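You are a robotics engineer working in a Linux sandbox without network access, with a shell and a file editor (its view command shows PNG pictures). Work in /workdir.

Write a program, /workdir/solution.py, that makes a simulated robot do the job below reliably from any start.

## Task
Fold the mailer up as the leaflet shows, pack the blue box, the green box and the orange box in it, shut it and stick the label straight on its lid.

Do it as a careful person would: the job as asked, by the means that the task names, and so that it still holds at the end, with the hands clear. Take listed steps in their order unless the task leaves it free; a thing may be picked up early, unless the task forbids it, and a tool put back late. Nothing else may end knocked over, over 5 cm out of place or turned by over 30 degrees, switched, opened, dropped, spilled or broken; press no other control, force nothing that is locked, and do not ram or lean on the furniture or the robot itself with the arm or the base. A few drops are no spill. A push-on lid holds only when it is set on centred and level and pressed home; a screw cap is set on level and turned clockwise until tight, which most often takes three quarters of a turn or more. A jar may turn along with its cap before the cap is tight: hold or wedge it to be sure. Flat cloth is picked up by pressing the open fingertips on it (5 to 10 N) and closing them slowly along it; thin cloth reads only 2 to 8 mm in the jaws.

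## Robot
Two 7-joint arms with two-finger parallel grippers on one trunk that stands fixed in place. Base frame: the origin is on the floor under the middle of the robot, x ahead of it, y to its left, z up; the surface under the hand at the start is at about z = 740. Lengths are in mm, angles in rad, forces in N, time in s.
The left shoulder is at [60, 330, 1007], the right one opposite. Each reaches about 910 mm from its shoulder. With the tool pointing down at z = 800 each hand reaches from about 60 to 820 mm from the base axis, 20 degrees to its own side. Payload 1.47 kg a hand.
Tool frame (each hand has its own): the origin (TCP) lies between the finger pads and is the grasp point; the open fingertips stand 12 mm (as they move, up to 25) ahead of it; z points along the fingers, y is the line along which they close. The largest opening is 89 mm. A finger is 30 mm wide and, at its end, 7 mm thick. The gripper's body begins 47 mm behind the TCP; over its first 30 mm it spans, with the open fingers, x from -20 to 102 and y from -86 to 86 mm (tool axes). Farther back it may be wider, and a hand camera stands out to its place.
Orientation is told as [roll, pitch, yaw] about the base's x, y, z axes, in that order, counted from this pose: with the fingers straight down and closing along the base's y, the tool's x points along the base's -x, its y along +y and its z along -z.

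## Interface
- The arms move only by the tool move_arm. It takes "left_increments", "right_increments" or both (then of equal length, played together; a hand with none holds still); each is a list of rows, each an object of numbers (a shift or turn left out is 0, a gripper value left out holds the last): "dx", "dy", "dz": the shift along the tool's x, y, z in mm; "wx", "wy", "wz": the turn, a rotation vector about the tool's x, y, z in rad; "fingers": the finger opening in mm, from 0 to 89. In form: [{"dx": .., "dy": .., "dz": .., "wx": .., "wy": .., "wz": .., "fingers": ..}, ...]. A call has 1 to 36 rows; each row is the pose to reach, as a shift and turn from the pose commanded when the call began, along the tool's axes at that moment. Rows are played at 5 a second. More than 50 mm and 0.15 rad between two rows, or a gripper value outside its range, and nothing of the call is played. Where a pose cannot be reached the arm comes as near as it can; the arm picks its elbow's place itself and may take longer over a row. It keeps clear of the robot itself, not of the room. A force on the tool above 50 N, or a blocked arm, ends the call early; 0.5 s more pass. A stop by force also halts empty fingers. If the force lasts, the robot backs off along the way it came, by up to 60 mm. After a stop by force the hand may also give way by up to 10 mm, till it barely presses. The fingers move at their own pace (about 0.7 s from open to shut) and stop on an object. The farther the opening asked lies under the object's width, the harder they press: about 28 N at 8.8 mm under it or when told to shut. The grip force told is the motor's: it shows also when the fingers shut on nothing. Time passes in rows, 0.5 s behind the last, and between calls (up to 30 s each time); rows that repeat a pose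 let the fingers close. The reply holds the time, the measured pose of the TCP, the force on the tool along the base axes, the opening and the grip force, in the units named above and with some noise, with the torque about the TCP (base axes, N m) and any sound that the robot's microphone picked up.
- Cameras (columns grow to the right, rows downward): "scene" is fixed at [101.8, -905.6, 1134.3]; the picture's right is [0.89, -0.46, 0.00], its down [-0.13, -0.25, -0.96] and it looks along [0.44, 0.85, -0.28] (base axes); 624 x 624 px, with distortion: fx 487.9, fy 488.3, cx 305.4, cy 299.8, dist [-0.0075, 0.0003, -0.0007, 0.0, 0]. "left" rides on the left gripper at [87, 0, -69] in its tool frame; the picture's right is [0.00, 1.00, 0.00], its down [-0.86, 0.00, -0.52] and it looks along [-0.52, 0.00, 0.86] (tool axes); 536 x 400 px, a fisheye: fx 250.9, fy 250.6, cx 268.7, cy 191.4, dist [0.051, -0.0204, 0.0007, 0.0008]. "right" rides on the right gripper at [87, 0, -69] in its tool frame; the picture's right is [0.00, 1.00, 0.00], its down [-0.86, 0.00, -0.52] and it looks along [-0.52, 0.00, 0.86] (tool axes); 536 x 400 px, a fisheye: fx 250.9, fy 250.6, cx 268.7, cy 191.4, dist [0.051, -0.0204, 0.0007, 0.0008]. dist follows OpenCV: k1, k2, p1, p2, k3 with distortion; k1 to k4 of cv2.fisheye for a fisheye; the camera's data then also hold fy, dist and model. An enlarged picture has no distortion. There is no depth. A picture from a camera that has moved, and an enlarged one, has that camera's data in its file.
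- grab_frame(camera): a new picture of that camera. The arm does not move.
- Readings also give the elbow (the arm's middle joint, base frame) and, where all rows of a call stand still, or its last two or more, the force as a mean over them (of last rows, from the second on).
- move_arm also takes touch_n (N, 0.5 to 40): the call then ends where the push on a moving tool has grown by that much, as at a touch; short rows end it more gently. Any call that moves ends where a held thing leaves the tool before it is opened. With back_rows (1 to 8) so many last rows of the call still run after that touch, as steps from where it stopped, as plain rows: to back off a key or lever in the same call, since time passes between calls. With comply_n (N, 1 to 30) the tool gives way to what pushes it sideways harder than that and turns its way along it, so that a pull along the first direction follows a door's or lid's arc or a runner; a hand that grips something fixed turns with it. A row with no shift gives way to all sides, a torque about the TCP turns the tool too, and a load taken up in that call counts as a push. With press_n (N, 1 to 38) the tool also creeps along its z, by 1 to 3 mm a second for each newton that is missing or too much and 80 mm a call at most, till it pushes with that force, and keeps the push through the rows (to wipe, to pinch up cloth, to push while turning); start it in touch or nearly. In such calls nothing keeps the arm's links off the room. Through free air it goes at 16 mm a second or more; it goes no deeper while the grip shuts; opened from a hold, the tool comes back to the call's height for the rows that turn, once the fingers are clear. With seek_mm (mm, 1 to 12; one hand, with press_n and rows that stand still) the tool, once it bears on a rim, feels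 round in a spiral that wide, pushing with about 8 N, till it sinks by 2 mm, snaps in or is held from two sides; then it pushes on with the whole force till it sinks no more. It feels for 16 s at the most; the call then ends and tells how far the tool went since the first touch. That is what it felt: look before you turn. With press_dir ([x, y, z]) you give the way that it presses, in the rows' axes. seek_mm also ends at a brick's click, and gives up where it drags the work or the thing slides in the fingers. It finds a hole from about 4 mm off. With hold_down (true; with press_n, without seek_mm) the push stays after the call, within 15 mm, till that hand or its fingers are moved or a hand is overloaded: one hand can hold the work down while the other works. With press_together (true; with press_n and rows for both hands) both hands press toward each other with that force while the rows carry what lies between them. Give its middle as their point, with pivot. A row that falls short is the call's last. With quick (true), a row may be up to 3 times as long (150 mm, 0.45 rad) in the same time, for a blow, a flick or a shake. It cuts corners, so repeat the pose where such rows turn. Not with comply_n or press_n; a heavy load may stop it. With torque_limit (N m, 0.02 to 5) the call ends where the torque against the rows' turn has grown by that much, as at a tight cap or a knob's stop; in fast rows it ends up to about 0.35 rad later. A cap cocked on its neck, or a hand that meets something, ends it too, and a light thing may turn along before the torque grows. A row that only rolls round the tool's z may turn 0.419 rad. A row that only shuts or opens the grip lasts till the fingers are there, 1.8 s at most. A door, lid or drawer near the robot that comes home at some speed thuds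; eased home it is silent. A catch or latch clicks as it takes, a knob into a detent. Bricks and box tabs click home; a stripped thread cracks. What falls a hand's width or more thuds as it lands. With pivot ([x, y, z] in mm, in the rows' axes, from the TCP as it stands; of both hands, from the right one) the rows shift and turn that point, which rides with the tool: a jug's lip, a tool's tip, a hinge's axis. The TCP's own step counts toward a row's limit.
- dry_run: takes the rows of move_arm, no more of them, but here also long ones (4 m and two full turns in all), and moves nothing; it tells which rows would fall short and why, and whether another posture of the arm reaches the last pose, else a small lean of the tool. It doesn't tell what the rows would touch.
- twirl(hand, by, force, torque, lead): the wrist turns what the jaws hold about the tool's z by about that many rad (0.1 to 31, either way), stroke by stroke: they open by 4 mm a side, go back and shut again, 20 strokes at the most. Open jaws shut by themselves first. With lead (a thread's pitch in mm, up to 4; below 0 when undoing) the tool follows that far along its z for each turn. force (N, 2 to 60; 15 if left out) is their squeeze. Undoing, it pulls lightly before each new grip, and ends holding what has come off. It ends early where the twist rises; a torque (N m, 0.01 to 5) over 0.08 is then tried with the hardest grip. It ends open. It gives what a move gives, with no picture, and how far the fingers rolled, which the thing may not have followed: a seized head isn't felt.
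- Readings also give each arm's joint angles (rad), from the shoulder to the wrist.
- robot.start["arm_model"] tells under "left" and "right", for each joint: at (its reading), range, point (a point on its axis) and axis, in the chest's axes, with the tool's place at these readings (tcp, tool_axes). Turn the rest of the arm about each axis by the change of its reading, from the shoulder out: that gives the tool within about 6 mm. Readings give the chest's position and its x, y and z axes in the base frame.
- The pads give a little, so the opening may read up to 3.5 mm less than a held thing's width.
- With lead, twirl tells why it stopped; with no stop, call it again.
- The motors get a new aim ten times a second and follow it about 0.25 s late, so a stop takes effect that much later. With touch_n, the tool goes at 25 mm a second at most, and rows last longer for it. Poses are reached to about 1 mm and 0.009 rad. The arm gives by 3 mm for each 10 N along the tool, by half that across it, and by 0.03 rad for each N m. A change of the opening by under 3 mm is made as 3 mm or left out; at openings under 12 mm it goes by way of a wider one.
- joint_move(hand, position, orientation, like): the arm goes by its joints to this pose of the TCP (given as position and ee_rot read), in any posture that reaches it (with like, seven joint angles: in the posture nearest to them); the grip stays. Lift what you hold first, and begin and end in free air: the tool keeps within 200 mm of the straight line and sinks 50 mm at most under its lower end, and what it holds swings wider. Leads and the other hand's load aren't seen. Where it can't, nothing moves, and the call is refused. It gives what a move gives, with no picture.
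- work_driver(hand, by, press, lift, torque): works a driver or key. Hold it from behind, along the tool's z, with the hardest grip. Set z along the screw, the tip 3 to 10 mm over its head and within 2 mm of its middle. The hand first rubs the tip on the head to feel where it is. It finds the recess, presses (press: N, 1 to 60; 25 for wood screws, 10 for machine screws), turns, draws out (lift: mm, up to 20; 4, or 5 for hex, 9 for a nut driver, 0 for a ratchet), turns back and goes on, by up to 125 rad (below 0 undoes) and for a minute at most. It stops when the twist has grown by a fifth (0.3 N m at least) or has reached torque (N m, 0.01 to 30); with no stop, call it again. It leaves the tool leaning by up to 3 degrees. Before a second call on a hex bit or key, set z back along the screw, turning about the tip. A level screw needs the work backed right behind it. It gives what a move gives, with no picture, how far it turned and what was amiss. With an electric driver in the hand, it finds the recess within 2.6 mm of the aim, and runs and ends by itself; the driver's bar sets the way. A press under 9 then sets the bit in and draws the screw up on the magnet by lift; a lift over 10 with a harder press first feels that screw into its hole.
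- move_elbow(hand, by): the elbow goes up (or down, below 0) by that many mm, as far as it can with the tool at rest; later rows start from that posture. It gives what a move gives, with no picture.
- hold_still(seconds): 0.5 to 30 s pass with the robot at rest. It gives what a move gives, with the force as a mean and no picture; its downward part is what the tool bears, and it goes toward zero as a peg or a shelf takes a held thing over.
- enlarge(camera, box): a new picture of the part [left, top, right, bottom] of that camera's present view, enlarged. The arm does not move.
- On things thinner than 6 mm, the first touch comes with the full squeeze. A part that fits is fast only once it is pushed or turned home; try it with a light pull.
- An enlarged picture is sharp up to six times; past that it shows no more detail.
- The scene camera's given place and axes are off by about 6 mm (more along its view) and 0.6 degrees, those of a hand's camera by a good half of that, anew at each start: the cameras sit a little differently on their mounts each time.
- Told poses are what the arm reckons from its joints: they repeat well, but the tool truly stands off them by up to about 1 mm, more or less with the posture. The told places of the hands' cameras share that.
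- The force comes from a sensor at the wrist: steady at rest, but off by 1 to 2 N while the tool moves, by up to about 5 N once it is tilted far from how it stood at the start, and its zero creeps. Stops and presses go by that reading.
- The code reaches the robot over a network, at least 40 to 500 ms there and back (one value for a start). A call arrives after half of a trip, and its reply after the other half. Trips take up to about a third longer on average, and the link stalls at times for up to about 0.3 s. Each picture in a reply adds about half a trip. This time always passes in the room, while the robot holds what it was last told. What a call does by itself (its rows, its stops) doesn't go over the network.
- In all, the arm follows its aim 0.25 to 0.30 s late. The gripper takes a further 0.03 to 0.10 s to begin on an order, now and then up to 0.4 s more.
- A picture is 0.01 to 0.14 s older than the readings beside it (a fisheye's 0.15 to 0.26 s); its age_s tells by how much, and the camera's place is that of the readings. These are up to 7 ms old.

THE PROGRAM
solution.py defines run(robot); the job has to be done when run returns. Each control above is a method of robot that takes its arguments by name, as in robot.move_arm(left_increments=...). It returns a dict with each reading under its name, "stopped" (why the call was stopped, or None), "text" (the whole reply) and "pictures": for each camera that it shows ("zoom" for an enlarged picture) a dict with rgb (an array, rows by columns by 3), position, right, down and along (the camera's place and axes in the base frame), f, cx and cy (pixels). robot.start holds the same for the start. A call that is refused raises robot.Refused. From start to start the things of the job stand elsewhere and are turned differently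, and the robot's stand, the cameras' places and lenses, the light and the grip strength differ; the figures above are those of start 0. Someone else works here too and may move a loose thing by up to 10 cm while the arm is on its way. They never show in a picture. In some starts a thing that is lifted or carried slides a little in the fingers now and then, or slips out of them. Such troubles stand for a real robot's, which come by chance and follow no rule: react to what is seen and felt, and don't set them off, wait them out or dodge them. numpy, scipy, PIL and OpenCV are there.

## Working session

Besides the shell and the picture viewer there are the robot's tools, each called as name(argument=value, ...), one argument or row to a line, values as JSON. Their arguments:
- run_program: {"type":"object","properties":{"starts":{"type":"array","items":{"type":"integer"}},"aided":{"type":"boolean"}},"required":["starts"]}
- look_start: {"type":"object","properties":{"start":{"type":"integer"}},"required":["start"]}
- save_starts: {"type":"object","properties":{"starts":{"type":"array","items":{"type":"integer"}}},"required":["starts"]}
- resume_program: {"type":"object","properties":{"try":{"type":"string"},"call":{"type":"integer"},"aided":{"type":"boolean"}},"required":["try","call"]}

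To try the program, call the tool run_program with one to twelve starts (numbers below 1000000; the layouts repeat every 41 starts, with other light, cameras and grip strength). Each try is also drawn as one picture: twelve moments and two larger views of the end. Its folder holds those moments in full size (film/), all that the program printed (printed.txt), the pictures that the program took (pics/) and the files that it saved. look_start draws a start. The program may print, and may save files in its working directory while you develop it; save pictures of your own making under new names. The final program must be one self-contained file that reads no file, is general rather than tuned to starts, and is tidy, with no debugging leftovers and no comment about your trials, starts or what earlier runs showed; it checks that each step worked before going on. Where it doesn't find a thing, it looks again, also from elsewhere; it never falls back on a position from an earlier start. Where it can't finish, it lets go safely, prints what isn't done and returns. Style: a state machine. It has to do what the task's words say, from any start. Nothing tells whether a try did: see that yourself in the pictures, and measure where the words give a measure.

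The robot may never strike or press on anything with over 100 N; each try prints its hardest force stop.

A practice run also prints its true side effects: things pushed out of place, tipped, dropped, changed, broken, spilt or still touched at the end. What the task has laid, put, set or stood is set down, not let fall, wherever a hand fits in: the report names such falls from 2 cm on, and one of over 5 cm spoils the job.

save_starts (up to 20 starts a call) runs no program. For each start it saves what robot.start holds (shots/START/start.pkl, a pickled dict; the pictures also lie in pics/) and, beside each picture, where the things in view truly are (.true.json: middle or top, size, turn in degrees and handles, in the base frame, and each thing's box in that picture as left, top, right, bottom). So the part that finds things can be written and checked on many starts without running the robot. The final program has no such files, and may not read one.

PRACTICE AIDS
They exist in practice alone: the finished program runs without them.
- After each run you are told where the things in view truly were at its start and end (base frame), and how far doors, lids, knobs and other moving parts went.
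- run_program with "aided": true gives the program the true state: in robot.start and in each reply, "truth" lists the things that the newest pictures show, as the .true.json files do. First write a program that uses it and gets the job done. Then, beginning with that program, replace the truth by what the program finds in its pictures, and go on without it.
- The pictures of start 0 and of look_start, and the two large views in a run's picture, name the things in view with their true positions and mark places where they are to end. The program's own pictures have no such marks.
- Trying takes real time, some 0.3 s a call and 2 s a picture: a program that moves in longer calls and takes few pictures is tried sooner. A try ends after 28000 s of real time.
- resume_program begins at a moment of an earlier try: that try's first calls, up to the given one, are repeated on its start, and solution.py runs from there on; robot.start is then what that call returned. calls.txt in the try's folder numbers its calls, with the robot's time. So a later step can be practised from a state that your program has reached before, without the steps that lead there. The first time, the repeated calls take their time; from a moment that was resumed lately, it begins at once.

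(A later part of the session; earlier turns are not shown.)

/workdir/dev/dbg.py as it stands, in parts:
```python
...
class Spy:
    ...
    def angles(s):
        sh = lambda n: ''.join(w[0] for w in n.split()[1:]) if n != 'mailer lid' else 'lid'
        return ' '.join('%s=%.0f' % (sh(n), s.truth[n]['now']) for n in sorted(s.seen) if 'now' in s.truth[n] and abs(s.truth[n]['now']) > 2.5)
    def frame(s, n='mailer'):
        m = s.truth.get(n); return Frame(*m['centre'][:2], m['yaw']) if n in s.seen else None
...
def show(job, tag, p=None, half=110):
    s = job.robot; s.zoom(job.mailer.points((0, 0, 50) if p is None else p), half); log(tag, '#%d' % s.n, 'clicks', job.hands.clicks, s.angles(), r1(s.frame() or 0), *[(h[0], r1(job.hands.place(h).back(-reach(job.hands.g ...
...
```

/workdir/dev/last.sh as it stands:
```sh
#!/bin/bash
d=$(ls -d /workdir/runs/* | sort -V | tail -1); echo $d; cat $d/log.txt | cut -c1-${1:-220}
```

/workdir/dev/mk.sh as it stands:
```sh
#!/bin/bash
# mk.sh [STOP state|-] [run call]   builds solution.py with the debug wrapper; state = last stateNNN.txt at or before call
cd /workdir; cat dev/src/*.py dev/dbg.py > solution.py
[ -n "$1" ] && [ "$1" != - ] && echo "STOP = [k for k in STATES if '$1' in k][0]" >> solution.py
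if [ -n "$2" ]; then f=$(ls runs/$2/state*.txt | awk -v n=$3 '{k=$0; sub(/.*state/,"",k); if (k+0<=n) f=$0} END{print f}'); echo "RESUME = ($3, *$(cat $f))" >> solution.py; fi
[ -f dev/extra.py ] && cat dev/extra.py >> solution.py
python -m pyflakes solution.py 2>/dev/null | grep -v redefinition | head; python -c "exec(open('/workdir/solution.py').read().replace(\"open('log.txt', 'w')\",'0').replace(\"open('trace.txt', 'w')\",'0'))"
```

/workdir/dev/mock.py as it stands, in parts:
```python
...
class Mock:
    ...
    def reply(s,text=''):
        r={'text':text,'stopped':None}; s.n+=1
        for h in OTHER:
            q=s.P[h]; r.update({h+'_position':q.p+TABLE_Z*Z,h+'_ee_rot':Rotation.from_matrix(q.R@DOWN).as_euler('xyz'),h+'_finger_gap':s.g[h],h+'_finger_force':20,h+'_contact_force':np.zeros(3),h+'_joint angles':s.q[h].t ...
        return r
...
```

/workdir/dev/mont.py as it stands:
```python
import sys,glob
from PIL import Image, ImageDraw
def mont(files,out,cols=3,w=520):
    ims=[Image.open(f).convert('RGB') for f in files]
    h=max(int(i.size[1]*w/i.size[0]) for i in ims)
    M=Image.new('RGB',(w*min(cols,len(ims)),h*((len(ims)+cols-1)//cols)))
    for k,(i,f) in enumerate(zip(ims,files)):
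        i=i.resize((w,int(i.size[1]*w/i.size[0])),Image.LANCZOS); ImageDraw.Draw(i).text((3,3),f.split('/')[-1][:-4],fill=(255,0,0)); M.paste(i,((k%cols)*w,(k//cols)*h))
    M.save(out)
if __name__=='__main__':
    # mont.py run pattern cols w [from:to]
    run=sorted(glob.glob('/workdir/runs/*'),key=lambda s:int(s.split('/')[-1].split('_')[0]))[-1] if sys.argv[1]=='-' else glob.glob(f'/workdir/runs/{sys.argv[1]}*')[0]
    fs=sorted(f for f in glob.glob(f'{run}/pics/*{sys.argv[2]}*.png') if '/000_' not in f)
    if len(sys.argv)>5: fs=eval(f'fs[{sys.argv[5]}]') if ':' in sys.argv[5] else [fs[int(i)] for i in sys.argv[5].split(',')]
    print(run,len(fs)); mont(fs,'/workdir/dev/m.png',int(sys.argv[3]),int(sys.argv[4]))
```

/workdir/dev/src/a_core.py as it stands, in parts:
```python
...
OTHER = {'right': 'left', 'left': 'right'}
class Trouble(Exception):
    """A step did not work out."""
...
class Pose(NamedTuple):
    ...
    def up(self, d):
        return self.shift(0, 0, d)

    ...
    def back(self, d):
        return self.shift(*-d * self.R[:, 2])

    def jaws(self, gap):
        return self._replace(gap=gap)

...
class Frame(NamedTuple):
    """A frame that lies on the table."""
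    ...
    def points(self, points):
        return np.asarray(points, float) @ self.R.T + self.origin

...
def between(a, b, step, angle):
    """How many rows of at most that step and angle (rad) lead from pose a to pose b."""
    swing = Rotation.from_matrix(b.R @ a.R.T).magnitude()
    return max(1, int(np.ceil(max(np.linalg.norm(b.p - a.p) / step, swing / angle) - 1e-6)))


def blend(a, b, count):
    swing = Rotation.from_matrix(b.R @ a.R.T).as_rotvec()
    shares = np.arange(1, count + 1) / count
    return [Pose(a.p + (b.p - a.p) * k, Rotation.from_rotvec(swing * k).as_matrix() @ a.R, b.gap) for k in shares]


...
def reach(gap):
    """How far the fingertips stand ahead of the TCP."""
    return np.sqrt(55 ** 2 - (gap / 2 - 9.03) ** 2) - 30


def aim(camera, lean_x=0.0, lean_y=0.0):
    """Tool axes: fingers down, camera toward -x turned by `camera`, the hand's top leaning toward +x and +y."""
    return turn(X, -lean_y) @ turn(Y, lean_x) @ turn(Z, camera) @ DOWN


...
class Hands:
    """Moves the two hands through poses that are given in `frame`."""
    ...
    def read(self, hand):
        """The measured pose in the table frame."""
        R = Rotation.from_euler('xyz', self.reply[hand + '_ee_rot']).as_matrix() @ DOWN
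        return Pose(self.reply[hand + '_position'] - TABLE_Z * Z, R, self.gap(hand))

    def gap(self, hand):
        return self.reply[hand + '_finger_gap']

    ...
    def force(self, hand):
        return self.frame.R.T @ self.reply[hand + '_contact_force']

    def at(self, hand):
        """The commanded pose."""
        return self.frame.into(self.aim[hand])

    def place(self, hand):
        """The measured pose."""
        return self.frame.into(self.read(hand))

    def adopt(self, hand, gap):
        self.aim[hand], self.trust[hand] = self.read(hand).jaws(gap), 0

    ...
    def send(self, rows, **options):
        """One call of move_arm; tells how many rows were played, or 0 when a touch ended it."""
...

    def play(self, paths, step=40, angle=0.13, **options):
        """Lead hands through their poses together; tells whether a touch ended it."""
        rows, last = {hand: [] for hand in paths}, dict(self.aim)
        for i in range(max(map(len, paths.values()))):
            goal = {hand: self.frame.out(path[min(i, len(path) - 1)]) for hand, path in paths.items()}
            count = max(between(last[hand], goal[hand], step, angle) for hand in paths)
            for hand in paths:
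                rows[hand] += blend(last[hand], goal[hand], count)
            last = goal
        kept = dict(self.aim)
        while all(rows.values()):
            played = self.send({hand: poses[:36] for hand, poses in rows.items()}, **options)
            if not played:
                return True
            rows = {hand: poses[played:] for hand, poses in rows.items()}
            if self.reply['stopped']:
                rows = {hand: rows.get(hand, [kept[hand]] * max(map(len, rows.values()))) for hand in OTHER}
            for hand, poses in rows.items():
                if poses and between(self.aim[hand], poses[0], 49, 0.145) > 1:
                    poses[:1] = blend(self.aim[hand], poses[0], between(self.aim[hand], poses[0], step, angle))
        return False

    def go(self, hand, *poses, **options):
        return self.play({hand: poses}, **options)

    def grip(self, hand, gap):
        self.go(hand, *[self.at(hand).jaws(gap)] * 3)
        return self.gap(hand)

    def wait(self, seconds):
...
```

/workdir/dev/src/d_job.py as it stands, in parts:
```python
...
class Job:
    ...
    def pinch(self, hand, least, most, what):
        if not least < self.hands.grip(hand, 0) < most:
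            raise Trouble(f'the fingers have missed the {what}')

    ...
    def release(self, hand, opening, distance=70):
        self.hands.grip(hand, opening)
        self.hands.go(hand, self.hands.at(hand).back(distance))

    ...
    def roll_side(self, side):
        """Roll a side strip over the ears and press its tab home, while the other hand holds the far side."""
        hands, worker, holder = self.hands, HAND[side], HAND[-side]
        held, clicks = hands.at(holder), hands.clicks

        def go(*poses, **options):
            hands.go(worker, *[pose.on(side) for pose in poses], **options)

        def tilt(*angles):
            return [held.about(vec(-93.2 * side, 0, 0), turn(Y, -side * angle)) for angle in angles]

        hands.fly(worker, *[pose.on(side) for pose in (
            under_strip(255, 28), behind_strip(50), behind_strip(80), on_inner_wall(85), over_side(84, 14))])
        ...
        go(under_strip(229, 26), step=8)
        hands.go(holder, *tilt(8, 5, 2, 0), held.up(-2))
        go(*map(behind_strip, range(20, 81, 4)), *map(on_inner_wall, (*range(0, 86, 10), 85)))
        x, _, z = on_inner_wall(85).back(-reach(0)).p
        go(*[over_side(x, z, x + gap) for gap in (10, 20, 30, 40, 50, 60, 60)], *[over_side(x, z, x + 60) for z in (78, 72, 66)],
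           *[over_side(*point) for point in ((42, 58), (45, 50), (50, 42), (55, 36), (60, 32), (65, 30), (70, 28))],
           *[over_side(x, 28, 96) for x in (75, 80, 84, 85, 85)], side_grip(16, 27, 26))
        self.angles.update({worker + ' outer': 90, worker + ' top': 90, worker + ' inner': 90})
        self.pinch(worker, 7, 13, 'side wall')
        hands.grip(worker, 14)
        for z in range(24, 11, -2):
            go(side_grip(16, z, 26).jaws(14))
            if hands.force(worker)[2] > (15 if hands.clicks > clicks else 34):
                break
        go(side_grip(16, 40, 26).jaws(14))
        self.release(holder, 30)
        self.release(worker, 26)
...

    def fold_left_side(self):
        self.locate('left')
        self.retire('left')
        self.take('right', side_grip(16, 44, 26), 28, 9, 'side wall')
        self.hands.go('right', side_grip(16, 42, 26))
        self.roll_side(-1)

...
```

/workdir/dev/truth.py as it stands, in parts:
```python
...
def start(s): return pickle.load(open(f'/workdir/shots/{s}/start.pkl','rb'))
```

resume_program(
  try="061_start4",
  call=300,
  aided=true,
)

```text
start 4: the program ran to its end; ended at 605 s after 12 calls; force stops 0; side effects: sp mailer left back ear is still touched; sp mailer right side is still touched; sp mailer right roll is still touched; picture: runs/062_start4/film.png
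truly, at the start (base frame, mm): mailer middle [456.0, 66.0, 741.0], turned -86.0 degrees; blue box middle [428.0, 402.0, 748.0], turned -52.0 degrees; mailer inside top [460.0, 66.0, 743.0], turned -86.0 degrees; green box middle [547.0, 429.0, 748.0], turned 31.0 degrees; orange box middle [612.0, 286.0, 748.0], turned -41.0 degrees; label middle [445.0, -289.0, 800.0], turned -123.0 degrees; mailer right outer wall middle [464.0, -63.0, 741.0], turned to -0.0 degrees (shut 90.0, open 0.0); mailer right wall top middle [467.0, -102.0, 741.0], turned to -0.0 degrees (shut 90.0, open 0.0); mailer right front ear middle [378.0, -53.0, 741.0], turned to -0.0 degrees (shut 90.0, open 0.0); mailer right back ear middle [549.0, -41.0, 741.0], turned to 0.0 degrees (shut 90.0, open 0.0); mailer right inner wall middle [470.0, -140.0, 741.0], turned to -0.0 degrees (shut 90.0, open 0.0); mailer front wall middle [369.0, 60.0, 741.0], turned to 0.0 degrees (shut 90.0, open 0.0); mailer back wall middle [542.0, 72.0, 741.0], turned to -0.0 degrees (shut 90.0, open 0.0); mailer right lid wing middle [634.0, -30.0, 741.0], turned to 0.0 degrees (shut 90.0, open 0.0); mailer lid middle [628.0, 77.0, 741.0], turned to -0.0 degrees (shut 90.0, open 0.0); mailer left front ear middle [363.0, 172.0, 741.0], turned to -0.0 degrees (shut 90.0, open 0.0)
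truly, at the end (base frame, mm): mailer middle [411.0, 134.0, 741.0], turned -91.0 degrees; blue box middle [699.0, 310.0, 748.0], turned 180.0 degrees; green box middle [600.0, 390.0, 748.0], turned 180.0 degrees; orange box middle [598.0, 320.0, 748.0], turned 0.0 degrees; mailer right inner wall middle [410.0, 48.0, 778.0], turned to 93.8 degrees (shut 90.0, open 0.0); mailer right outer wall middle [410.0, 41.0, 777.0], turned to 90.4 degrees (shut 90.0, open 0.0); mailer left back ear middle [442.0, 223.0, 776.0], turned to 90.8 degrees (shut 90.0, open 0.0); mailer right back ear middle [439.0, 44.0, 776.0], turned to 91.1 degrees (shut 90.0, open 0.0); mailer right wall top middle [410.0, 45.0, 813.0], turned to 85.5 degrees (shut 90.0, open 0.0); mailer right front ear middle [376.0, 45.0, 778.0], turned to 90.4 degrees (shut 90.0, open 0.0); mailer left front ear middle [378.0, 225.0, 778.0], turned to 89.1 degrees (shut 90.0, open 0.0); mailer left outer wall middle [412.0, 263.0, 742.0], turned to 0.6 degrees (shut 90.0, open 0.0); mailer left lid wing middle [467.0, 242.0, 862.0], turned to 0.1 degrees (shut 90.0, open 0.0); mailer left wall top middle [413.0, 302.0, 742.0], turned to 0.0 degrees (shut 90.0, open 0.0); mailer right lid wing middle [465.0, 25.0, 862.0], turned to 0.4 degrees (shut 90.0, open 0.0); mailer back wall middle [463.0, 134.0, 777.0], turned to 87.9 degrees (shut 90.0, open 0.0)
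truly, parts that move: mailer right outer wall turns from 90 (shut) to 0 (open) degrees: -0 at the start, -0 to 90.4 on the way, 90.4 at the end; mailer right wall top turns from 90 (shut) to 0 (open) degrees: -0 at the start, -0 to 85.5 on the way, 85.5 at the end; mailer right front ear turns from 90 (shut) to 0 (open) degrees: -0 at the start, -7.1 to 161 on the way, 90.4 at the end; mailer right back ear turns from 90 (shut) to 0 (open) degrees: 0 at the start, 0 to 167.2 on the way, 91.1 at the end; mailer right inner wall turns from 90 (shut) to 0 (open) degrees: -0 at the start, -0 to 110.7 on the way, 93.8 at the end; mailer front wall turns from 90 (shut) to 0 (open) degrees: 0 at the start, 0 to 138.5 on the way, 82.1 at the end; mailer back wall turns from 90 (shut) to 0 (open) degrees: -0 at the start, -0.1 to 87.9 on the way, 87.9 at the end; mailer right lid wing turns from 90 (shut) to 0 (open) degrees: 0 at the start, 0 to 0.5 on the way, 0.4 at the end
```

```bash
cd /workdir; dev/last.sh 260; python dev/mont.py - zoom 3 420 0:6
```

```text
/workdir/runs/062_start4
start #302 clicks 0 lbe=91 lfe=89 rbe=90 rfe=90 riw=109 row=90 rwt=70 [410.0, 134.0, -91.0] ('r', [90.4, 18.9, 28.7], [0, 1, 0], 13.7) ('l', [-89.0, 33.2, 25.1], [2, -2, 8], 2.7)
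open #304 clicks 0 lbe=91 lfe=89 rbe=91 rfe=90 riw=110 row=90 rwt=69 [410.0, 134.0, -91.0] ('r', [89.6, 16.7, 23.1], [3, 0, 8], 13.7) ('l', [-89.1, 28.1, 25.1], [2, -1, 8], 2.7)
press #306 clicks 0 lbe=91 lfe=89 rbe=91 rfe=91 riw=109 row=90 rwt=70 [410.0, 134.0, -91.0] ('r', [88.3, 16.2, 21.8], [9, -2, 21], 13.7) ('l', [-89.1, 28.1, 25.2], [2, -1, 8], 2.7)
shut #308 clicks 0 lbe=91 lfe=89 rbe=90 rfe=90 riw=108 row=90 rwt=72 [410.0, 134.0, -91.0] ('r', [90.2, 16.2, 22.0], [9, -2, 23], 9.5) ('l', [-89.2, 28.1, 25.2], [2, -1, 8], 2.7)
open #310 clicks 0 lbe=91 lfe=89 rbe=90 rfe=90 riw=104 row=90 rwt=76 [411.0, 134.0, -91.0] ('r', [90.3, 16.5, 22.3], [1, 0, 2], 14.4) ('l', [-89.2, 28.2, 25.2], [2, -2, 9], 2.7)
  NOTE #311 move_arm ['heard: click']
press #312 clicks 1 lbe=91 lfe=89 rbe=91 rfe=90 riw=94 row=90 rwt=86 [411.0, 134.0, -91.0] ('r', [87.3, 17.4, 20.8], [14, -3, 37], 14.8) ('l', [-89.3, 28.2, 25.1], [2, 0, 7], 2.7)
END t605 #312 {'blue': [-181, 285, 8, -89], 'green': [-259, 185, 8, -89], 'orange': [-189, 184, 8, 91], 'label': [422, 41, 60, -32]}
/workdir/runs/062_start4 6
```

```bash
cd /workdir && grep -v '^##' runs/062_start4/trace.txt | cut -c1-260; grep -c . runs/061_start4/trace.txt; grep "left the tool" runs/061_start4/trace.txt | cut -c1-200
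```

```text
#303 t598 m l p[-88.8, 16.9, 46.9] F[2, -1, 8] g2.7/25 r* p[89.9, 5.9, 45.6] F[3, 0, 8] g13.7/0
#305 t599 m l p[-88.8, 16.9, 46.9] F[2, -1, 8] g2.7/25 r* p[88.9, 5.7, 44.4] F[9, -2, 21] g13.7/0
#307 t601 m l p[-88.9, 16.9, 46.9] F[2, -1, 8] g2.7/24 r* p[90.2, 5.7, 44.5] F[9, -2, 23] g9.5/28
#309 t603 m l p[-89.0, 17.0, 46.9] F[2, -2, 9] g2.7/25 r* p[90.3, 6.0, 45.0] F[1, 0, 2] g14.4/0
#311 t605 m l p[-89.1, 17.0, 46.8] F[2, 0, 7] g2.7/24 r* p[88.0, 6.7, 43.3] F[14, -3, 37] g14.8/1 heard: click
314
```

```bash
cd /workdir && python - <<'EOF'
p='dev/src/a_core.py'; s=open(p).read()
s=s.replace('''        self.go(hand, *[self.at(hand).jaws(gap)] * 3)
        return self.gap(hand)
''','''        """Set the fingers and tell their opening. Letting go also relaxes the arm where it stands."""
        letting_go = gap > self.gap(hand) > self.aim[hand].gap
        self.go(hand, *[self.at(hand).jaws(gap)] * 3)
        if letting_go:
            self.adopt(hand, gap)
        return self.gap(hand)
''')
open(p,'w').write(s)
p='dev/src/d_job.py'; s=open(p).read()
old=s[s.index("        self.pinch(worker, 7, 13, 'side wall')"):s.index("    def fold_left_side")]
new='''        self.seat_tab(worker)

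    def seat_tab(self, hand):
        """Press on the double wall with the palm. Squeezing it under that load leads the tab to its slot."""
        hands, clicks = self.hands, self.hands.clicks
        for _ in range(5):
            self.pinch(hand, 7, 13, 'side wall')
            hands.grip(hand, 14)
            hands.go(hand, hands.at(hand).up(22 - hands.at(hand).back(-reach(14)).p[2]), step=2)
            for _ in range(8):
                if hands.force(hand)[2] > (15 if hands.clicks > clicks else 22):
                    break
                hands.go(hand, hands.at(hand).up(-1.5))
            if hands.clicks > clicks:
                break
        else:
            raise Trouble(f'the {hand} tab has not clicked home')
        hands.go(hand, hands.place(hand).up(18).jaws(14))
        self.release(OTHER[hand], 30)
        self.release(hand, 26)

'''
s=s.replace(old,new).replace("        held, clicks = hands.at(holder), hands.clicks\n","        held = hands.at(holder)\n")
open(p,'w').write(s)
EOF
cat > dev/extra.py <<'EOF'
def EXPERIMENT(job):
    H=job.hands; show(job,'start',(90,0,40)); t=job.robot.frame(); H.frame=job.mailer=Frame(*t.points((-0.8,0.5,0))[:2],t.yaw-0.1)
    H.aim['left']=H.aim['left'].jaws(0); H.aim['right']=H.aim['right'].jaws(14)
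    job.angles.update({'right outer':90,'right top':90,'right inner':90},front=89,back=90,lid=0,tuck=10)
    job.seat_tab('right'); show(job,'locked')
    return 'lock the left side'
EOF
dev/mk.sh - 061_start4 300
```

```text
(no output)
```

resume_program(
  try="061_start4",
  call=300,
  aided=true,
)

```text
start 4: the program ran to its end; ended at 817 s after 122 calls; force stops 0; side effects: none; picture: runs/063_start4/film.png
truly, at the start (base frame, mm): mailer middle [456.0, 66.0, 741.0], turned -86.0 degrees; blue box middle [428.0, 402.0, 748.0], turned -52.0 degrees; mailer inside top [460.0, 66.0, 743.0], turned -86.0 degrees; green box middle [547.0, 429.0, 748.0], turned 31.0 degrees; orange box middle [612.0, 286.0, 748.0], turned -41.0 degrees; label middle [445.0, -289.0, 800.0], turned -123.0 degrees; mailer right outer wall middle [464.0, -63.0, 741.0], turned to -0.0 degrees (shut 90.0, open 0.0); mailer right wall top middle [467.0, -102.0, 741.0], turned to -0.0 degrees (shut 90.0, open 0.0); mailer right front ear middle [378.0, -53.0, 741.0], turned to -0.0 degrees (shut 90.0, open 0.0); mailer right back ear middle [549.0, -41.0, 741.0], turned to 0.0 degrees (shut 90.0, open 0.0); mailer right inner wall middle [470.0, -140.0, 741.0], turned to -0.0 degrees (shut 90.0, open 0.0); mailer front wall middle [369.0, 60.0, 741.0], turned to 0.0 degrees (shut 90.0, open 0.0); mailer back wall middle [542.0, 72.0, 741.0], turned to -0.0 degrees (shut 90.0, open 0.0); mailer right lid wing middle [634.0, -30.0, 741.0], turned to 0.0 degrees (shut 90.0, open 0.0); mailer lid middle [628.0, 77.0, 741.0], turned to -0.0 degrees (shut 90.0, open 0.0); mailer left front ear middle [363.0, 172.0, 741.0], turned to -0.0 degrees (shut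 90.0, open 0.0)
truly, at the end (base frame, mm): mailer middle [460.0, 30.0, 741.0], turned -90.0 degrees; blue box middle [497.0, 301.0, 748.0], turned -26.0 degrees; mailer inside top [464.0, 30.0, 743.0], turned -90.0 degrees; green box middle [458.0, -16.0, 751.0], turned -180.0 degrees; orange box middle [461.0, 74.0, 751.0], turned -180.0 degrees; label middle [445.0, -289.0, 800.0], turned -123.0 degrees; mailer left lid wing middle [513.0, 138.0, 862.0], turned to 0.1 degrees (shut 90.0, open 0.0); mailer left wall top middle [460.0, 120.0, 813.0], turned to 89.9 degrees (shut 90.0, open 0.0); mailer left outer wall middle [460.0, 123.0, 777.0], turned to 89.6 degrees (shut 90.0, open 0.0); mailer left back ear middle [489.0, 120.0, 776.0], turned to 89.5 degrees (shut 90.0, open 0.0); mailer left inner wall middle [460.0, 116.0, 778.0], turned to 89.6 degrees (shut 90.0, open 0.0); mailer left front ear middle [431.0, 120.0, 776.0], turned to 89.5 degrees (shut 90.0, open 0.0); mailer lid middle [513.0, 30.0, 862.0], turned to -0.1 degrees (shut 90.0, open 0.0); mailer tuck flap middle [511.0, 30.0, 944.0], turned to 4.5 degrees (shut 90.0, open 0.0); mailer back wall middle [512.0, 30.0, 777.0], turned to 89.4 degrees (shut 90.0, open 0.0); mailer front wall middle [408.0, 30.0, 777.0], turned to 89.4 degrees (shut 90.0, open 0.0)
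truly, parts that move: mailer right outer wall turns from 90 (shut) to 0 (open) degrees: -0 at the start, -0 to 90.4 on the way, 89.6 at the end; mailer right wall top turns from 90 (shut) to 0 (open) degrees: -0 at the start, -0 to 88.5 on the way, 86.5 at the end; mailer right front ear turns from 90 (shut) to 0 (open) degrees: -0 at the start, -0 to 90.5 on the way, 89.5 at the end; mailer right back ear turns from 90 (shut) to 0 (open) degrees: 0 at the start, 0 to 90.1 on the way, 89.5 at the end; mailer right inner wall turns from 90 (shut) to 0 (open) degrees: -0 at the start, -0 to 109.2 on the way, 92.9 at the end; mailer front wall turns from 90 (shut) to 0 (open) degrees: 0 at the start, 0 to 89.4 on the way, 89.4 at the end; mailer back wall turns from 90 (shut) to 0 (open) degrees: -0 at the start, -0 to 89.4 on the way, 89.4 at the end; mailer right lid wing turns from 90 (shut) to 0 (open) degrees: 0 at the start, 0 to 0.4 on the way, 0.4 at the end
```

```bash
cd /workdir; dev/last.sh 200; python dev/mont.py - zoom 4 400 1:13
```

```text
/workdir/runs/063_start4
start #302 clicks 0 lbe=91 lfe=89 rbe=90 rfe=90 riw=109 row=90 rwt=70 [410.0, 134.0, -91.0] ('r', [90.4, 18.9, 28.7], [0, 1, 0], 13.7) ('l', [-89.0, 33.2, 25.1], [2, -2, 8], 2.7)
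  NOTE #305 move_arm seat_tab:1431 ['heard: click']
locked #314 clicks 1 lbe=91 lfe=89 rbe=89 rfe=89 riw=91 row=90 rwt=88 [410.0, 135.0, -91.0] ('r', [89.8, -12.3, 99.0], [0, 1, 0], 26.2) ('l', [-88.9, -4.0, 84.0], [2, 0, -1], 30.0)
  NOTE #339 move_arm seat_tab:1431 ['heard: click']
lock the left side #314-348 t676 F17 lfe=90 liw=88 low=90 lwt=91 rfe=89 riw=93 row=90 rwt=87 [412, 134, -91]
slide the tray out #348-365 t712 F2 bw=89 fw=89 lbe=90 lfe=90 liw=90 low=90 lwt=90 tf=4 [460, 30, -90]
pack the green box #365-385 t750 F2 bw=89 fw=89 lwt=90 rbe=90 rfe=90 riw=93 row=90 rwt=86 tf=4 [460, 30, -90]
pack the orange box #385-405 t788 F2 bw=89 fw=89 lbe=90 lfe=90 liw=90 low=90 lwt=90 rwt=86 tf=4 [460, 30, -90]
  REFUSED #421 move_arm give rows for one hand, or as many for the one as for the other
pack the blue box #405-422 t817 F2 bw=89 fw=89 lbe=90 lfe=90 liw=90 low=90 lwt=90 rwt=86 tf=4 [460, 30, -90]
^^^^^^^^^^^^^^
  File "solution.py", line 1245, in carry
    hands.go(hand, *poses, step=25, angle=0.1)
    ~~~~~~~~^^^^^^^^^^^^^^^^^^^^^^^^^^^^^^^^^^
  File "solution.py", line 374, in go
    return self.play({hand: poses}, **options)
           ~~~~~~~~~^^^^^^^^^^^^^^^^^^^^^^^^^^
  File "solution.py", line 362, in play
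    played = self.send({hand: poses[:36] for hand, poses in rows.items()}, **options)
  File "solution.py", line 331, in send
    self.reply = self.robot.move_arm(**options)
                 ~~~~~~~~~~~~~~~~~~~^^^^^^^^^^^
  File "solution.py", line 1636, in call
    try: r = f(*a, **o)
             ~^^^^^^^^^
           ~~~~~~~~~~~~^^
Refused: give rows for one hand, or as many for the one as for the other

END t817 #422 {'blue': [-271, 37, 8, 64], 'green': [46, -2, 11, -90], 'orange': [-44, 1, 11, -90], 'label': [319, -15, 60, -33]}
/workdir/runs/063_start4 6
```

```bash
cd /workdir && tail -32 runs/063_start4/trace.txt | grep -E '^#[0-9]|look' | cut -c1-260; grep -E "carry" runs/063_start4/trace.txt | head -12 | cut -c1-200
```

```text
#413 t804 m carry:1227 l* p[-279.7, 222.1, 134.5] F[1, -1, 0] g88.9/0 r p[480.2, -121.0, 340.3] F[0, 1, 0] g88.5/0
#414 t805 m view:1056 l* p[-279.6, 222.0, 135.3] F[1, -1, 1] g88.9/0 r p[480.3, -121.0, 340.3] F[0, 1, 0] g88.5/0
#416 t806 m carry:1238 l* p[-279.9, 242.0, 71.4] F[1, -1, 0] g57.8/0 r p[480.2, -121.0, 340.3] F[0, 1, 0] g88.5/0
#417 t808 m carry:1239 l* p[-279.7, 242.4, 31.3] F[1, -1, 0] g57.8/0 r p[480.3, -121.0, 340.3] F[0, 1, 0] g88.5/0
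#418 t809 m carry:1240 l* p[-279.6, 242.1, 31.1] F[1, -1, 0] g41.4/13 r p[480.3, -121.0, 340.3] F[0, 1, 0] g88.5/0
#419 t811 m carry:1245 l* p[-280.2, 242.5, 126.5] F[1, -1, 0] g41.4/13 r p[480.2, -121.0, 340.3] F[0, 1, 0] g88.5/0
#420 t817 m carry:1245 l* p[-270.6, 15.8, 125.8] F[2, -1, 0] g38.0/0 r p[480.3, -121.1, 340.3] F[0, 1, 0] g88.5/0 heard: thud stopped in row 30 (left hand): the held thing left the tool; the commanded pose is now the measured one
#371 t724 m carry:1227 l* p[-107.2, -19.8, 320.1] F[1, -1, 0] g88.9/0 r p[480.6, -120.7, 340.3] F[0, 1, 0] g88.5/0
#372 t731 j carry:1227 l* p[-359.8, 134.4, 320.6] F[1, 0, 0] g88.9/0 r p[480.5, -120.7, 340.3] F[0, 1, 0] g88.5/0
#373 t733 m carry:1227 l* p[-359.8, 134.0, 134.2] F[1, 0, 0] g88.9/0 r p[480.6, -120.8, 340.3] F[0, 1, 0] g88.5/0
#376 t735 m carry:1238 l* p[-360.1, 137.5, 71.2] F[2, -1, 0] g55.9/0 r p[480.7, -120.8, 340.3] F[0, 1, 0] g88.5/0
#377 t736 m carry:1239 l* p[-360.9, 137.2, 30.7] F[1, 0, 0] g55.9/0 r p[480.5, -120.8, 340.3] F[0, 1, 0] g88.5/0
#378 t738 m carry:1240 l* p[-361.0, 137.1, 30.8] F[1, 0, 0] g39.5/14 r p[480.6, -120.8, 340.3] F[0, 1, 0] g88.5/0
#379 t739 m carry:1245 l* p[-361.2, 137.2, 125.9] F[1, 0, -1] g39.5/13 r p[480.6, -120.8, 340.3] F[0, 1, 0] g88.5/0
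#380 t744 m carry:1245 l* p[38.0, -4.5, 129.7] F[1, 0, 1] g39.5/13 r p[480.6, -120.9, 340.3] F[0, 1, 0] g88.5/0
#381 t745 m carry:1249 l* p[37.8, -4.8, 56.7] F[1, 0, 0] g39.5/13 r p[480.4, -120.8, 340.3] F[0, 1, 0] g88.5/0
#382 t747 m carry:1250 l* p[37.5, -5.0, 38.2] F[2, 0, 1] g39.5/13 r p[480.4, -120.8, 340.3] F[0, 1, 0] g88.5/0 stopped in row 9 (left hand): the force on the tool changed by as much as was asked; the 
#383 t748 m carry:1252 l* p[37.5, -5.0, 38.2] F[2, -1, 1] g46.7/0 r p[480.4, -120.8, 340.3] F[0, 1, 0] g88.5/0
#384 t750 m carry:1253 l* p[25.1, -13.6, 129.7] F[2, 0, 0] g46.7/0 r p[480.3, -120.8, 340.3] F[0, 1, 0] g88.5/0
```

View /workdir/dev/m.png

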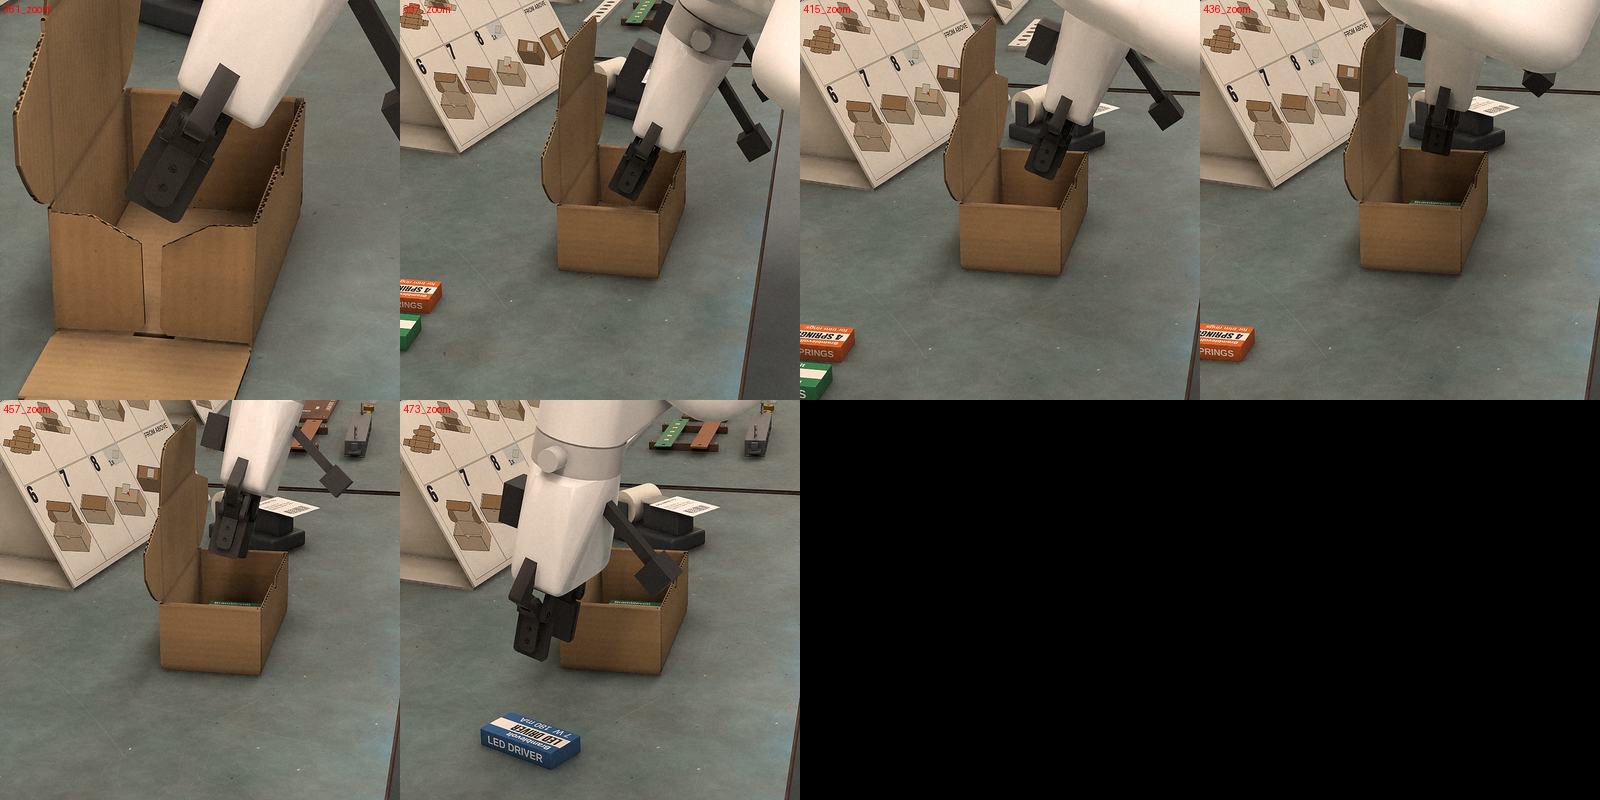

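```bash
cd /workdir && python - <<'EOF'
p='dev/src/a_core.py'; s=open(p).read()
old=s[s.index("    def play(self"):s.index("    def go(self")]
new='''    def play(self, paths, step=40, angle=0.13, **options):
        """Lead hands through their poses together; tells whether a touch ended it."""
        def rows_between(start, goal):
            count = max(between(start[hand], goal[hand], step, angle) for hand in goal)
            return [dict(zip(goal, poses)) for poses in zip(*(blend(start[hand], goal[hand], count) for hand in goal))]

        kept, rows = dict(self.aim), []
        for poses in zip(*paths.values()):
            rows += rows_between(rows[-1] if rows else kept, dict(zip(paths, map(self.frame.out, poses))))
        while rows:
            played = self.send({hand: [row[hand] for row in rows[:36]] for hand in rows[0]}, **options)
            if not played:
                return True
            if self.reply['stopped']:
                played, rows = played - 1, [{**kept, **row} for row in rows]
            rows = rows[played:]
            if rows:
                rows[:1] = rows_between(self.aim, rows[0])
        return False

'''
s=s.replace(old,new)
open(p,'w').write(s)
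EOF
rm dev/extra.py; grep -n "hands.play\|\.play(" dev/src/*.py; dev/mk.sh - 063_start4 405
```

```text
dev/src/a_core.py:372:        return self.play({hand: poses}, **options)
```

resume_program(
  try="063_start4",
  call=405,
  aided=true,
)

```text
start 4: the program ran to its end; ended at 1107 s after 131 calls; force stops 0; side effects: none; picture: runs/064_start4/film.png
truly, at the start (base frame, mm): mailer middle [456.0, 66.0, 741.0], turned -86.0 degrees; blue box middle [428.0, 402.0, 748.0], turned -52.0 degrees; mailer inside top [460.0, 66.0, 743.0], turned -86.0 degrees; green box middle [547.0, 429.0, 748.0], turned 31.0 degrees; orange box middle [612.0, 286.0, 748.0], turned -41.0 degrees; label middle [445.0, -289.0, 800.0], turned -123.0 degrees; mailer right outer wall middle [464.0, -63.0, 741.0], turned to -0.0 degrees (shut 90.0, open 0.0); mailer right wall top middle [467.0, -102.0, 741.0], turned to -0.0 degrees (shut 90.0, open 0.0); mailer right front ear middle [378.0, -53.0, 741.0], turned to -0.0 degrees (shut 90.0, open 0.0); mailer right back ear middle [549.0, -41.0, 741.0], turned to 0.0 degrees (shut 90.0, open 0.0); mailer right inner wall middle [470.0, -140.0, 741.0], turned to -0.0 degrees (shut 90.0, open 0.0); mailer front wall middle [369.0, 60.0, 741.0], turned to 0.0 degrees (shut 90.0, open 0.0); mailer back wall middle [542.0, 72.0, 741.0], turned to -0.0 degrees (shut 90.0, open 0.0); mailer right lid wing middle [634.0, -30.0, 741.0], turned to 0.0 degrees (shut 90.0, open 0.0); mailer lid middle [628.0, 77.0, 741.0], turned to -0.0 degrees (shut 90.0, open 0.0); mailer left front ear middle [363.0, 172.0, 741.0], turned to -0.0 degrees (shut 90.0, open 0.0)
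truly, at the end (base frame, mm): mailer middle [472.0, 29.0, 741.0], turned -89.0 degrees; blue box middle [472.0, 29.0, 751.0], turned 2.0 degrees; green box middle [469.0, -26.0, 751.0], turned -179.0 degrees; orange box middle [470.0, 82.0, 751.0], turned -179.0 degrees; label middle [472.0, 8.0, 850.0], turned -90.0 degrees; label feeder middle [486.0, -315.0, 775.0], turned -123.0 degrees; mailer left wall top middle [470.0, 119.0, 813.0], turned to 88.6 degrees (shut 90.0, open 0.0); mailer left lid wing middle [465.0, 109.0, 819.0], turned to 94.5 degrees (shut 90.0, open 0.0)
truly, parts that move: mailer right outer wall turns from 90 (shut) to 0 (open) degrees: -0 at the start, -0 to 90.4 on the way, 89.6 at the end; mailer right wall top turns from 90 (shut) to 0 (open) degrees: -0 at the start, -0 to 88.5 on the way, 84.4 at the end; mailer right front ear turns from 90 (shut) to 0 (open) degrees: -0 at the start, -0 to 90.5 on the way, 89.5 at the end; mailer right back ear turns from 90 (shut) to 0 (open) degrees: 0 at the start, 0 to 90.1 on the way, 89.5 at the end; mailer right inner wall turns from 90 (shut) to 0 (open) degrees: -0 at the start, -0 to 109.2 on the way, 95 at the end; mailer front wall turns from 90 (shut) to 0 (open) degrees: 0 at the start, 0 to 91.1 on the way, 90.9 at the end; mailer back wall turns from 90 (shut) to 0 (open) degrees: -0 at the start, -0 to 91.1 on the way, 90.9 at the end; mailer right lid wing turns from 90 (shut) to 0 (open) degrees: 0 at the start, 0 to 168.2 on the way, 94.6 at the end
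```

```bash
cd /workdir; dev/last.sh 200; python dev/mont.py - zoom 4 400 0:12
```

```text
/workdir/runs/064_start4
pack the blue box #405-427 t828 F2 bw=89 fw=89 lfe=90 lwt=90 rfe=90 riw=93 row=90 rwt=86 tf=4 [460, 30, -90]
lap and the right wing #427-454 t905 F12 bw=89 fw=90 lbe=90 lfe=89 liw=89 low=90 lwt=90 tf=51 [459, 29, -90]
  look #462 True 0.73 255 [0.9, 2.8, -0.5]  
fold in the left wing #454-478 t959 F10 bw=89 fw=90 llw=95 rbe=90 riw=94 rlw=95 row=90 rwt=85 tf=51 [460, 28, -91]
shut the lid #478-501 t1012 F15 fw=91 llw=95 lwt=89 lid=53 rbe=90 riw=95 rlw=95 row=90 rwt=85 tf=46 [461, 28, -90]
stick the label on #501-536 t1107 F17 llw=94 lwt=89 [472, 29, -89]
END t1107 #536 {'blue': [0, 0, 11, 91], 'green': [55, -4, 11, -90], 'orange': [-53, -1, 11, -90], 'label': [21, 0, 110, -1]}
/workdir/runs/064_start4 6
```

View /workdir/dev/m.png

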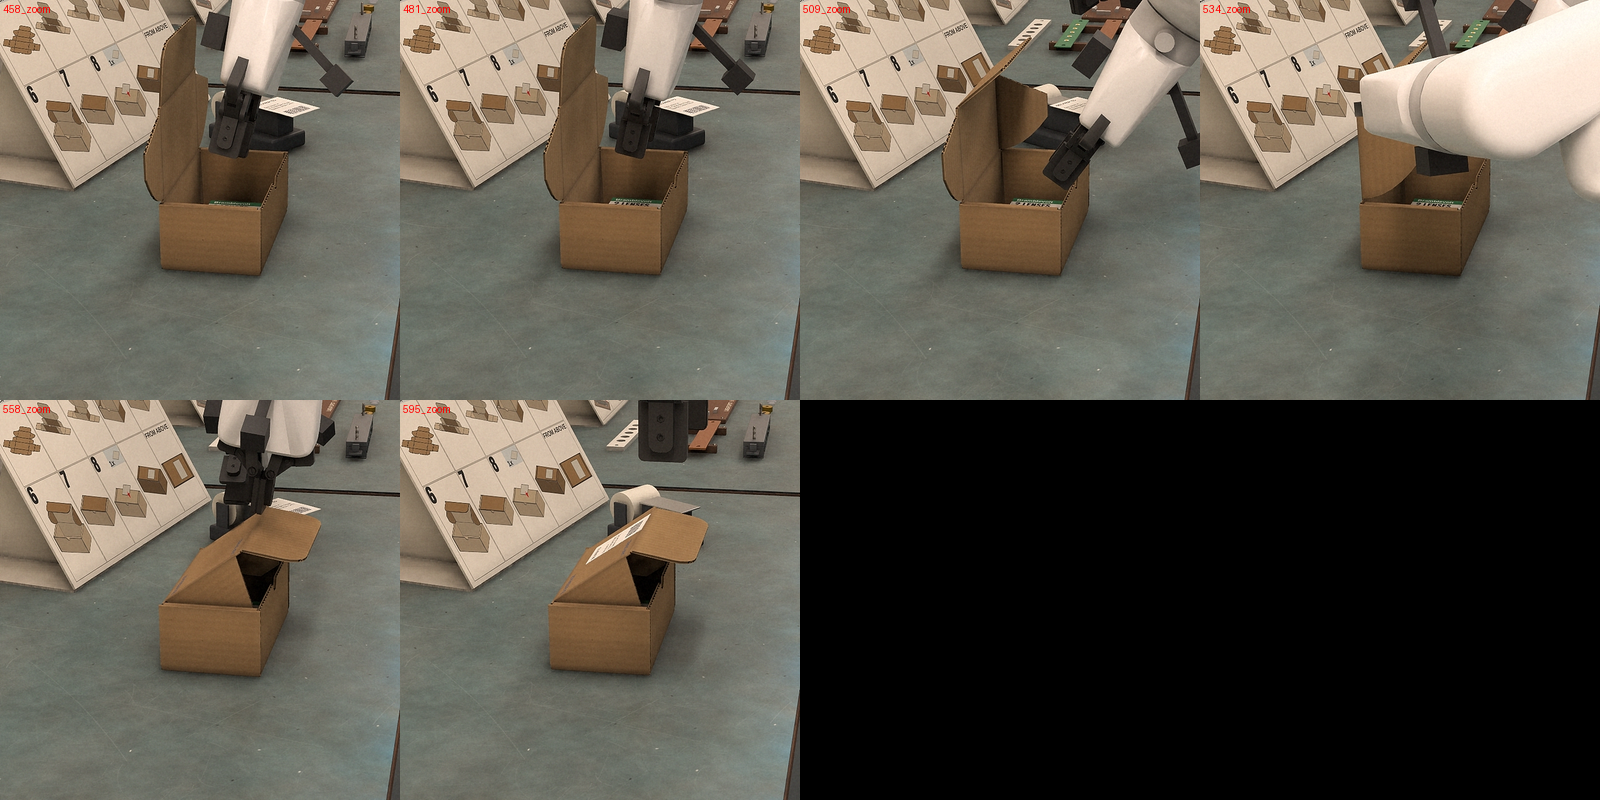

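```bash
cd /workdir && grep -E "shut:|stick_label:" runs/064_start4/trace.txt | cut -c1-150; cat dev/e17.py dev/e18.py | cut -c1-330; grep -n "def shutting" -A14 dev/s6.py | cut -c1-330
```

```text
#490 t984 j shut:1503 l p[-421.8, -126.6, 339.4] F[1, -1, 0] g88.9/0 r* p[176.4, 22.2, 319.9] F[2, 0, 0] g88.9/0
#491 t985 m shut:1503 l p[-421.8, -126.5, 339.3] F[1, -1, 0] g88.9/0 r* p[176.0, 22.2, 115.9] F[1, 0, 0] g29.6/0
#492 t986 m shut:1504 l p[-421.7, -126.6, 339.4] F[1, -1, 0] g88.9/0 r* p[119.8, 21.5, 79.6] F[1, -1, 0] g29.6/0
#493 t988 m shut:1505 l p[-421.5, -126.6, 339.5] F[1, -1, 0] g88.9/0 r* p[118.9, 22.0, 73.6] F[3, -4, 15] g31.9/7
#494 t992 j shut:1510 l* p[-0.8, 40.6, 319.7] F[1, -1, 0] g88.9/0 r p[118.8, 22.3, 73.6] F[3, -3, 14] g31.9/6
#495 t994 m shut:1510 l* p[1.2, 40.3, 252.1] F[1, -1, 1] g35.7/0 r p[118.8, 22.4, 73.6] F[2, -3, 14] g31.9/7
#496 t1001 m shut:1511 l* p[-0.3, -50.2, 97.0] F[3, 0, 2] g70.3/1 r p[119.2, 22.5, 73.5] F[2, -3, 14] g31.9/6
#497 t1002 m shut:1511 l* p[-0.3, -50.9, 130.9] F[2, -1, 0] g69.9/0 r p[119.2, 22.5, 73.4] F[2, -3, 14] g31.9/6
#498 t1004 m shut:1513 l p[-0.4, -50.5, 131.4] F[1, -1, 0] g69.9/0 r* p[168.0, 21.0, 139.7] F[1, -1, 0] g29.6/0
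#499 t1005 m shut:1514 l* p[-0.2, -50.9, 131.7] F[2, -1, 1] g0.0/22 r p[168.3, 21.5, 139.7] F[1, -1, 0] g29.6/0
#500 t1012 m shut:1515 l* p[-0.2, -37.7, 175.2] F[2, -1, 0] g0.0/22 r p[168.3, 21.5, 139.7] F[1, 0, 0] g29.6/0
#518 t1055 j stick_label:1543 l* p[264.3, -94.0, 319.6] F[5, 1, 0] g88.9/0 r p[480.2, -112.5, 340.8] F[0, 0, 0] g88.9/0
#519 t1057 m stick_label:1543 l* p[263.0, -95.1, 108.7] F[4, 1, 0] g16.3/0 r p[480.2, -112.5, 340.8] F[0, 0, 0] g88.9/0
#520 t1059 m stick_label:1544 l* p[290.2, -51.8, 72.4] F[4, 1, -1] g16.3/0 r p[480.3, -112.5, 340.8] F[0, 1, 0] g88.9/0
#522 t1066 m stick_label:1547 l* p[277.7, -71.2, 173.1] F[4, 1, 0] g0.4/24 r p[480.3, -112.5, 340.8] F[0, 1, 0] g88.9/0
#523 t1070 m stick_label:1548 l* p[19.6, -44.2, 116.6] F[4, -1, 0] g0.4/24 r p[480.2, -112.7, 340.8] F[0, 1, 0] g88.9/0
#524 t1072 m stick_label:1549 l* p[19.1, -47.9, 95.9] F[4, 0, 7] g0.4/24 r p[480.2, -112.7, 340.8] F[0, 0, 0] g88.9/0
#525 t1076 m stick_label:1554 l p[19.2, -47.9, 95.7] F[4, 1, 7] g0.4/23 r* p[24.0, 22.4, 127.4] F[0, 0, 0] g0.0/20
#526 t1079 m stick_label:1555 l p[19.2, -47.8, 95.4] F[4, 2, 6] g0.4/24 r* p[23.3, 22.0, 102.4] F[3, -4, 16] g0.0/22
#527 t1081 m stick_label:1557 l* p[19.2, -47.8, 96.3] F[4, 2, 1] g9.9/0 r p[23.2, 22.2, 102.3] F[3, -4, 16] g0.0/22
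#528 t1084 m stick_label:1559 l* p[19.2, -73.8, 93.3] F[5, 2, -1] g9.9/0 r p[23.2, 22.2, 102.2] F[2, -3, 16] g0.0/22
#529 t1086 m stick_label:1560 l* p[20.2, -102.6, 207.5] F[4, 1, -1] g9.9/0 r p[23.2, 22.3, 102.2] F[3, -4, 16] g0.0/22
#530 t1093 m stick_label:1561 l p[20.4, -102.3, 207.9] F[5, 1, -1] g9.9/0 r* p[24.1, 33.8, 136.4] F[0, 0, 0] g0.0/20
def run(robot):
    b=B(robot,288); b.frame((454,10),-90); q=rim(1,8); b.cmd['right']=(b.c+b.Rm@q[0],b.Rm@q[1],30)
    over=lambda z,g,lean=8:mir(P((0,55,z),aim(180,0,lean),g,(0,1,0)),-1)
    W=lambda a,t=114,e=0:straddle(-1,a,np.interp(a,(0,45),(78,65)),40,t,0,e)
    b.jump('left',over(225,36),W(0),W(30),W(62),onlid(-1,84,70,12))
    b.go('left',*[over(z,36) for z in range(215,169,-5)],over(165,38),over(160,39),W(0)); b.show('left',0); b.zoom((0,0,120),150)
    for A_ in ((5,10,15,20,25,30),(35,40,45,50),(53,56,59,62)):
        b.go('left',*[W(a) for a in A_]); b.show('left',A_[-1]); b.show('right'); b.zoom((0,0,100),130)
    b.go('left',*[onlid(-1,*v) for v in ((62,55,28),(62,70,20),(66,70,17),(70,70,15),(75,70,13),(80,70,12),(84,70,12))]); b.show('left',84); b.zoom((0,0,100),130)
    b.by('left',(0,0,40)); b.go('right',up(rim(1),30),back(up(rim(1),30),60)); b.grip('left',0); b.zoom((0,0,100),130)
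    b.go('left',up(lidpress(-1,80),15),*[lidpress(-1,a) for a in (80,84,88,92)],*[lidpress(-1,92,4)]*25); b.show('left',92); b.zoom((0,0,100),130)
    b.by('left',(0,0,80)); b.zoom((0,0,70),130); b.r.hold_still(seconds=20); b.zoom((0,0,70),130)
CAMP=A(87,0,-69); CAMZ=A(-0.52,0,0.855)
def viewpose(target,az,el,dist):
    """hand camera at dist from target, seen from compass direction az, el above the level; fingers under the camera's axis"""
    d=-A(cos(az)*cos(el),sin(az)*cos(el),sin(el)); y=A(sin(az),-cos(az),0)
    best=None
    for s in (1,-1):
        Y=s*y; w=np.cross(Y,d); z=0.855*d+0.52*w; z/=np.linalg.norm(z); R=np.c_[np.cross(Y,z),Y,z]
        if best is None or R[2,2]<best[2,2]: best=R
    return (A(*target)-d*dist-best@CAMP,best,89)
def run(robot):
    b=B(robot,311); b.frame((0,0),0)
    b.go('left',high(b.at('left'))); b.by('left',(0,250,0))
    L=A(445,-289,60)
    for az,el,dist in ((147,40,190),(57,25,200),(237,30,200)):
        q=viewpose(L,az,el,dist); print(r1(q[0]),r1(q[1][:,2])); b.jump('right',q); b.r.hold_still(seconds=0.5); b.grab('right'); b.r.enlarge(camera='right',box=[148,71,388,311])
    q=viewpose((700,-290,110),150,25,260); b.jump('right',q); b.r.hold_still(seconds=0.5); b.grab('right'); b.r.enlarge(camera='right',box=[148,71,388,311]); b.r.enlarge(camera='right',box=[248,131,448,331])
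34:def shutting(s,a,extra=0): return straddle(s,a,np.interp(a,(0,45),(78,65)),np.interp(a,(0,45),(58,40)),np.interp(a,(10,45),(92,114)),extra=extra)
35-def rim(s,d=0): return mir(P((90.5,22,74-d),aim(90,55,0),30,(-1,0,0)),s)
36:def shutting(s,a,tau=114,extra=0,X=0): return straddle(s,a,np.interp(a,(0,45),(78,65)),np.interp(a,(0,45),(52,40)),tau,X,extra)
37-def onlid(s,a,g,lean,X=0): return mir(P(lidpt(a,65,-1.5)+A(X,0,0),aim(180,0,-lean),g,(0,1,0)),s)
38-def lidpress(s,a,pre=0): return mir(poke(lidpt(a,86,pre-1.5),(0,cos(a),sin(a)),aim(180,0,-8)),s)
39-def foldtuck(b,s,t0=6):
40-    w=HAND[s]; b.jump(w,up(tuckat(s,t0,-12),40),tuckat(s,t0),tuckat(s,90),tuckat(s,120)); b.go(w,tuckat(s,t0,-12))
41-    b.go(w,*[tuckat(s,t) for t in range(t0,121,8)],*[tuckat(s,118)]*3); b.show(w,118); b.zoom((0,30,130),150)
42-    b.go(w,*[tuckat(s,t) for t in range(110,40,-8)],up(tuckat(s,40,-10),60)); b.zoom((0,30,130),150)
```

```bash
cd /workdir && cat >> dev/dbg.py <<'EOF'
WATCH = None
_go = Hands.go
def _watched(s, hand, *poses, **o):
    fr = traceback.extract_stack()[-2]
    if not WATCH or not (fr.name in WATCH[0] or fr.lineno in WATCH[0]) or len(poses) < WATCH[1]: return _go(s, hand, *poses, **o)
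    for i in range(0, len(poses), WATCH[1]):
        r = _go(s, hand, *poses[i:i + WATCH[1]], **o); show(s.robot.job, '%s:%d+%d' % (fr.name, fr.lineno, i), *WATCH[2:])
    return r
Hands.go = _watched
EOF
echo "WATCH=(('shut',),5,(0,0,110),130)" > dev/extra.py; dev/mk.sh label 064_start4 478
```

```text
(no output)
```

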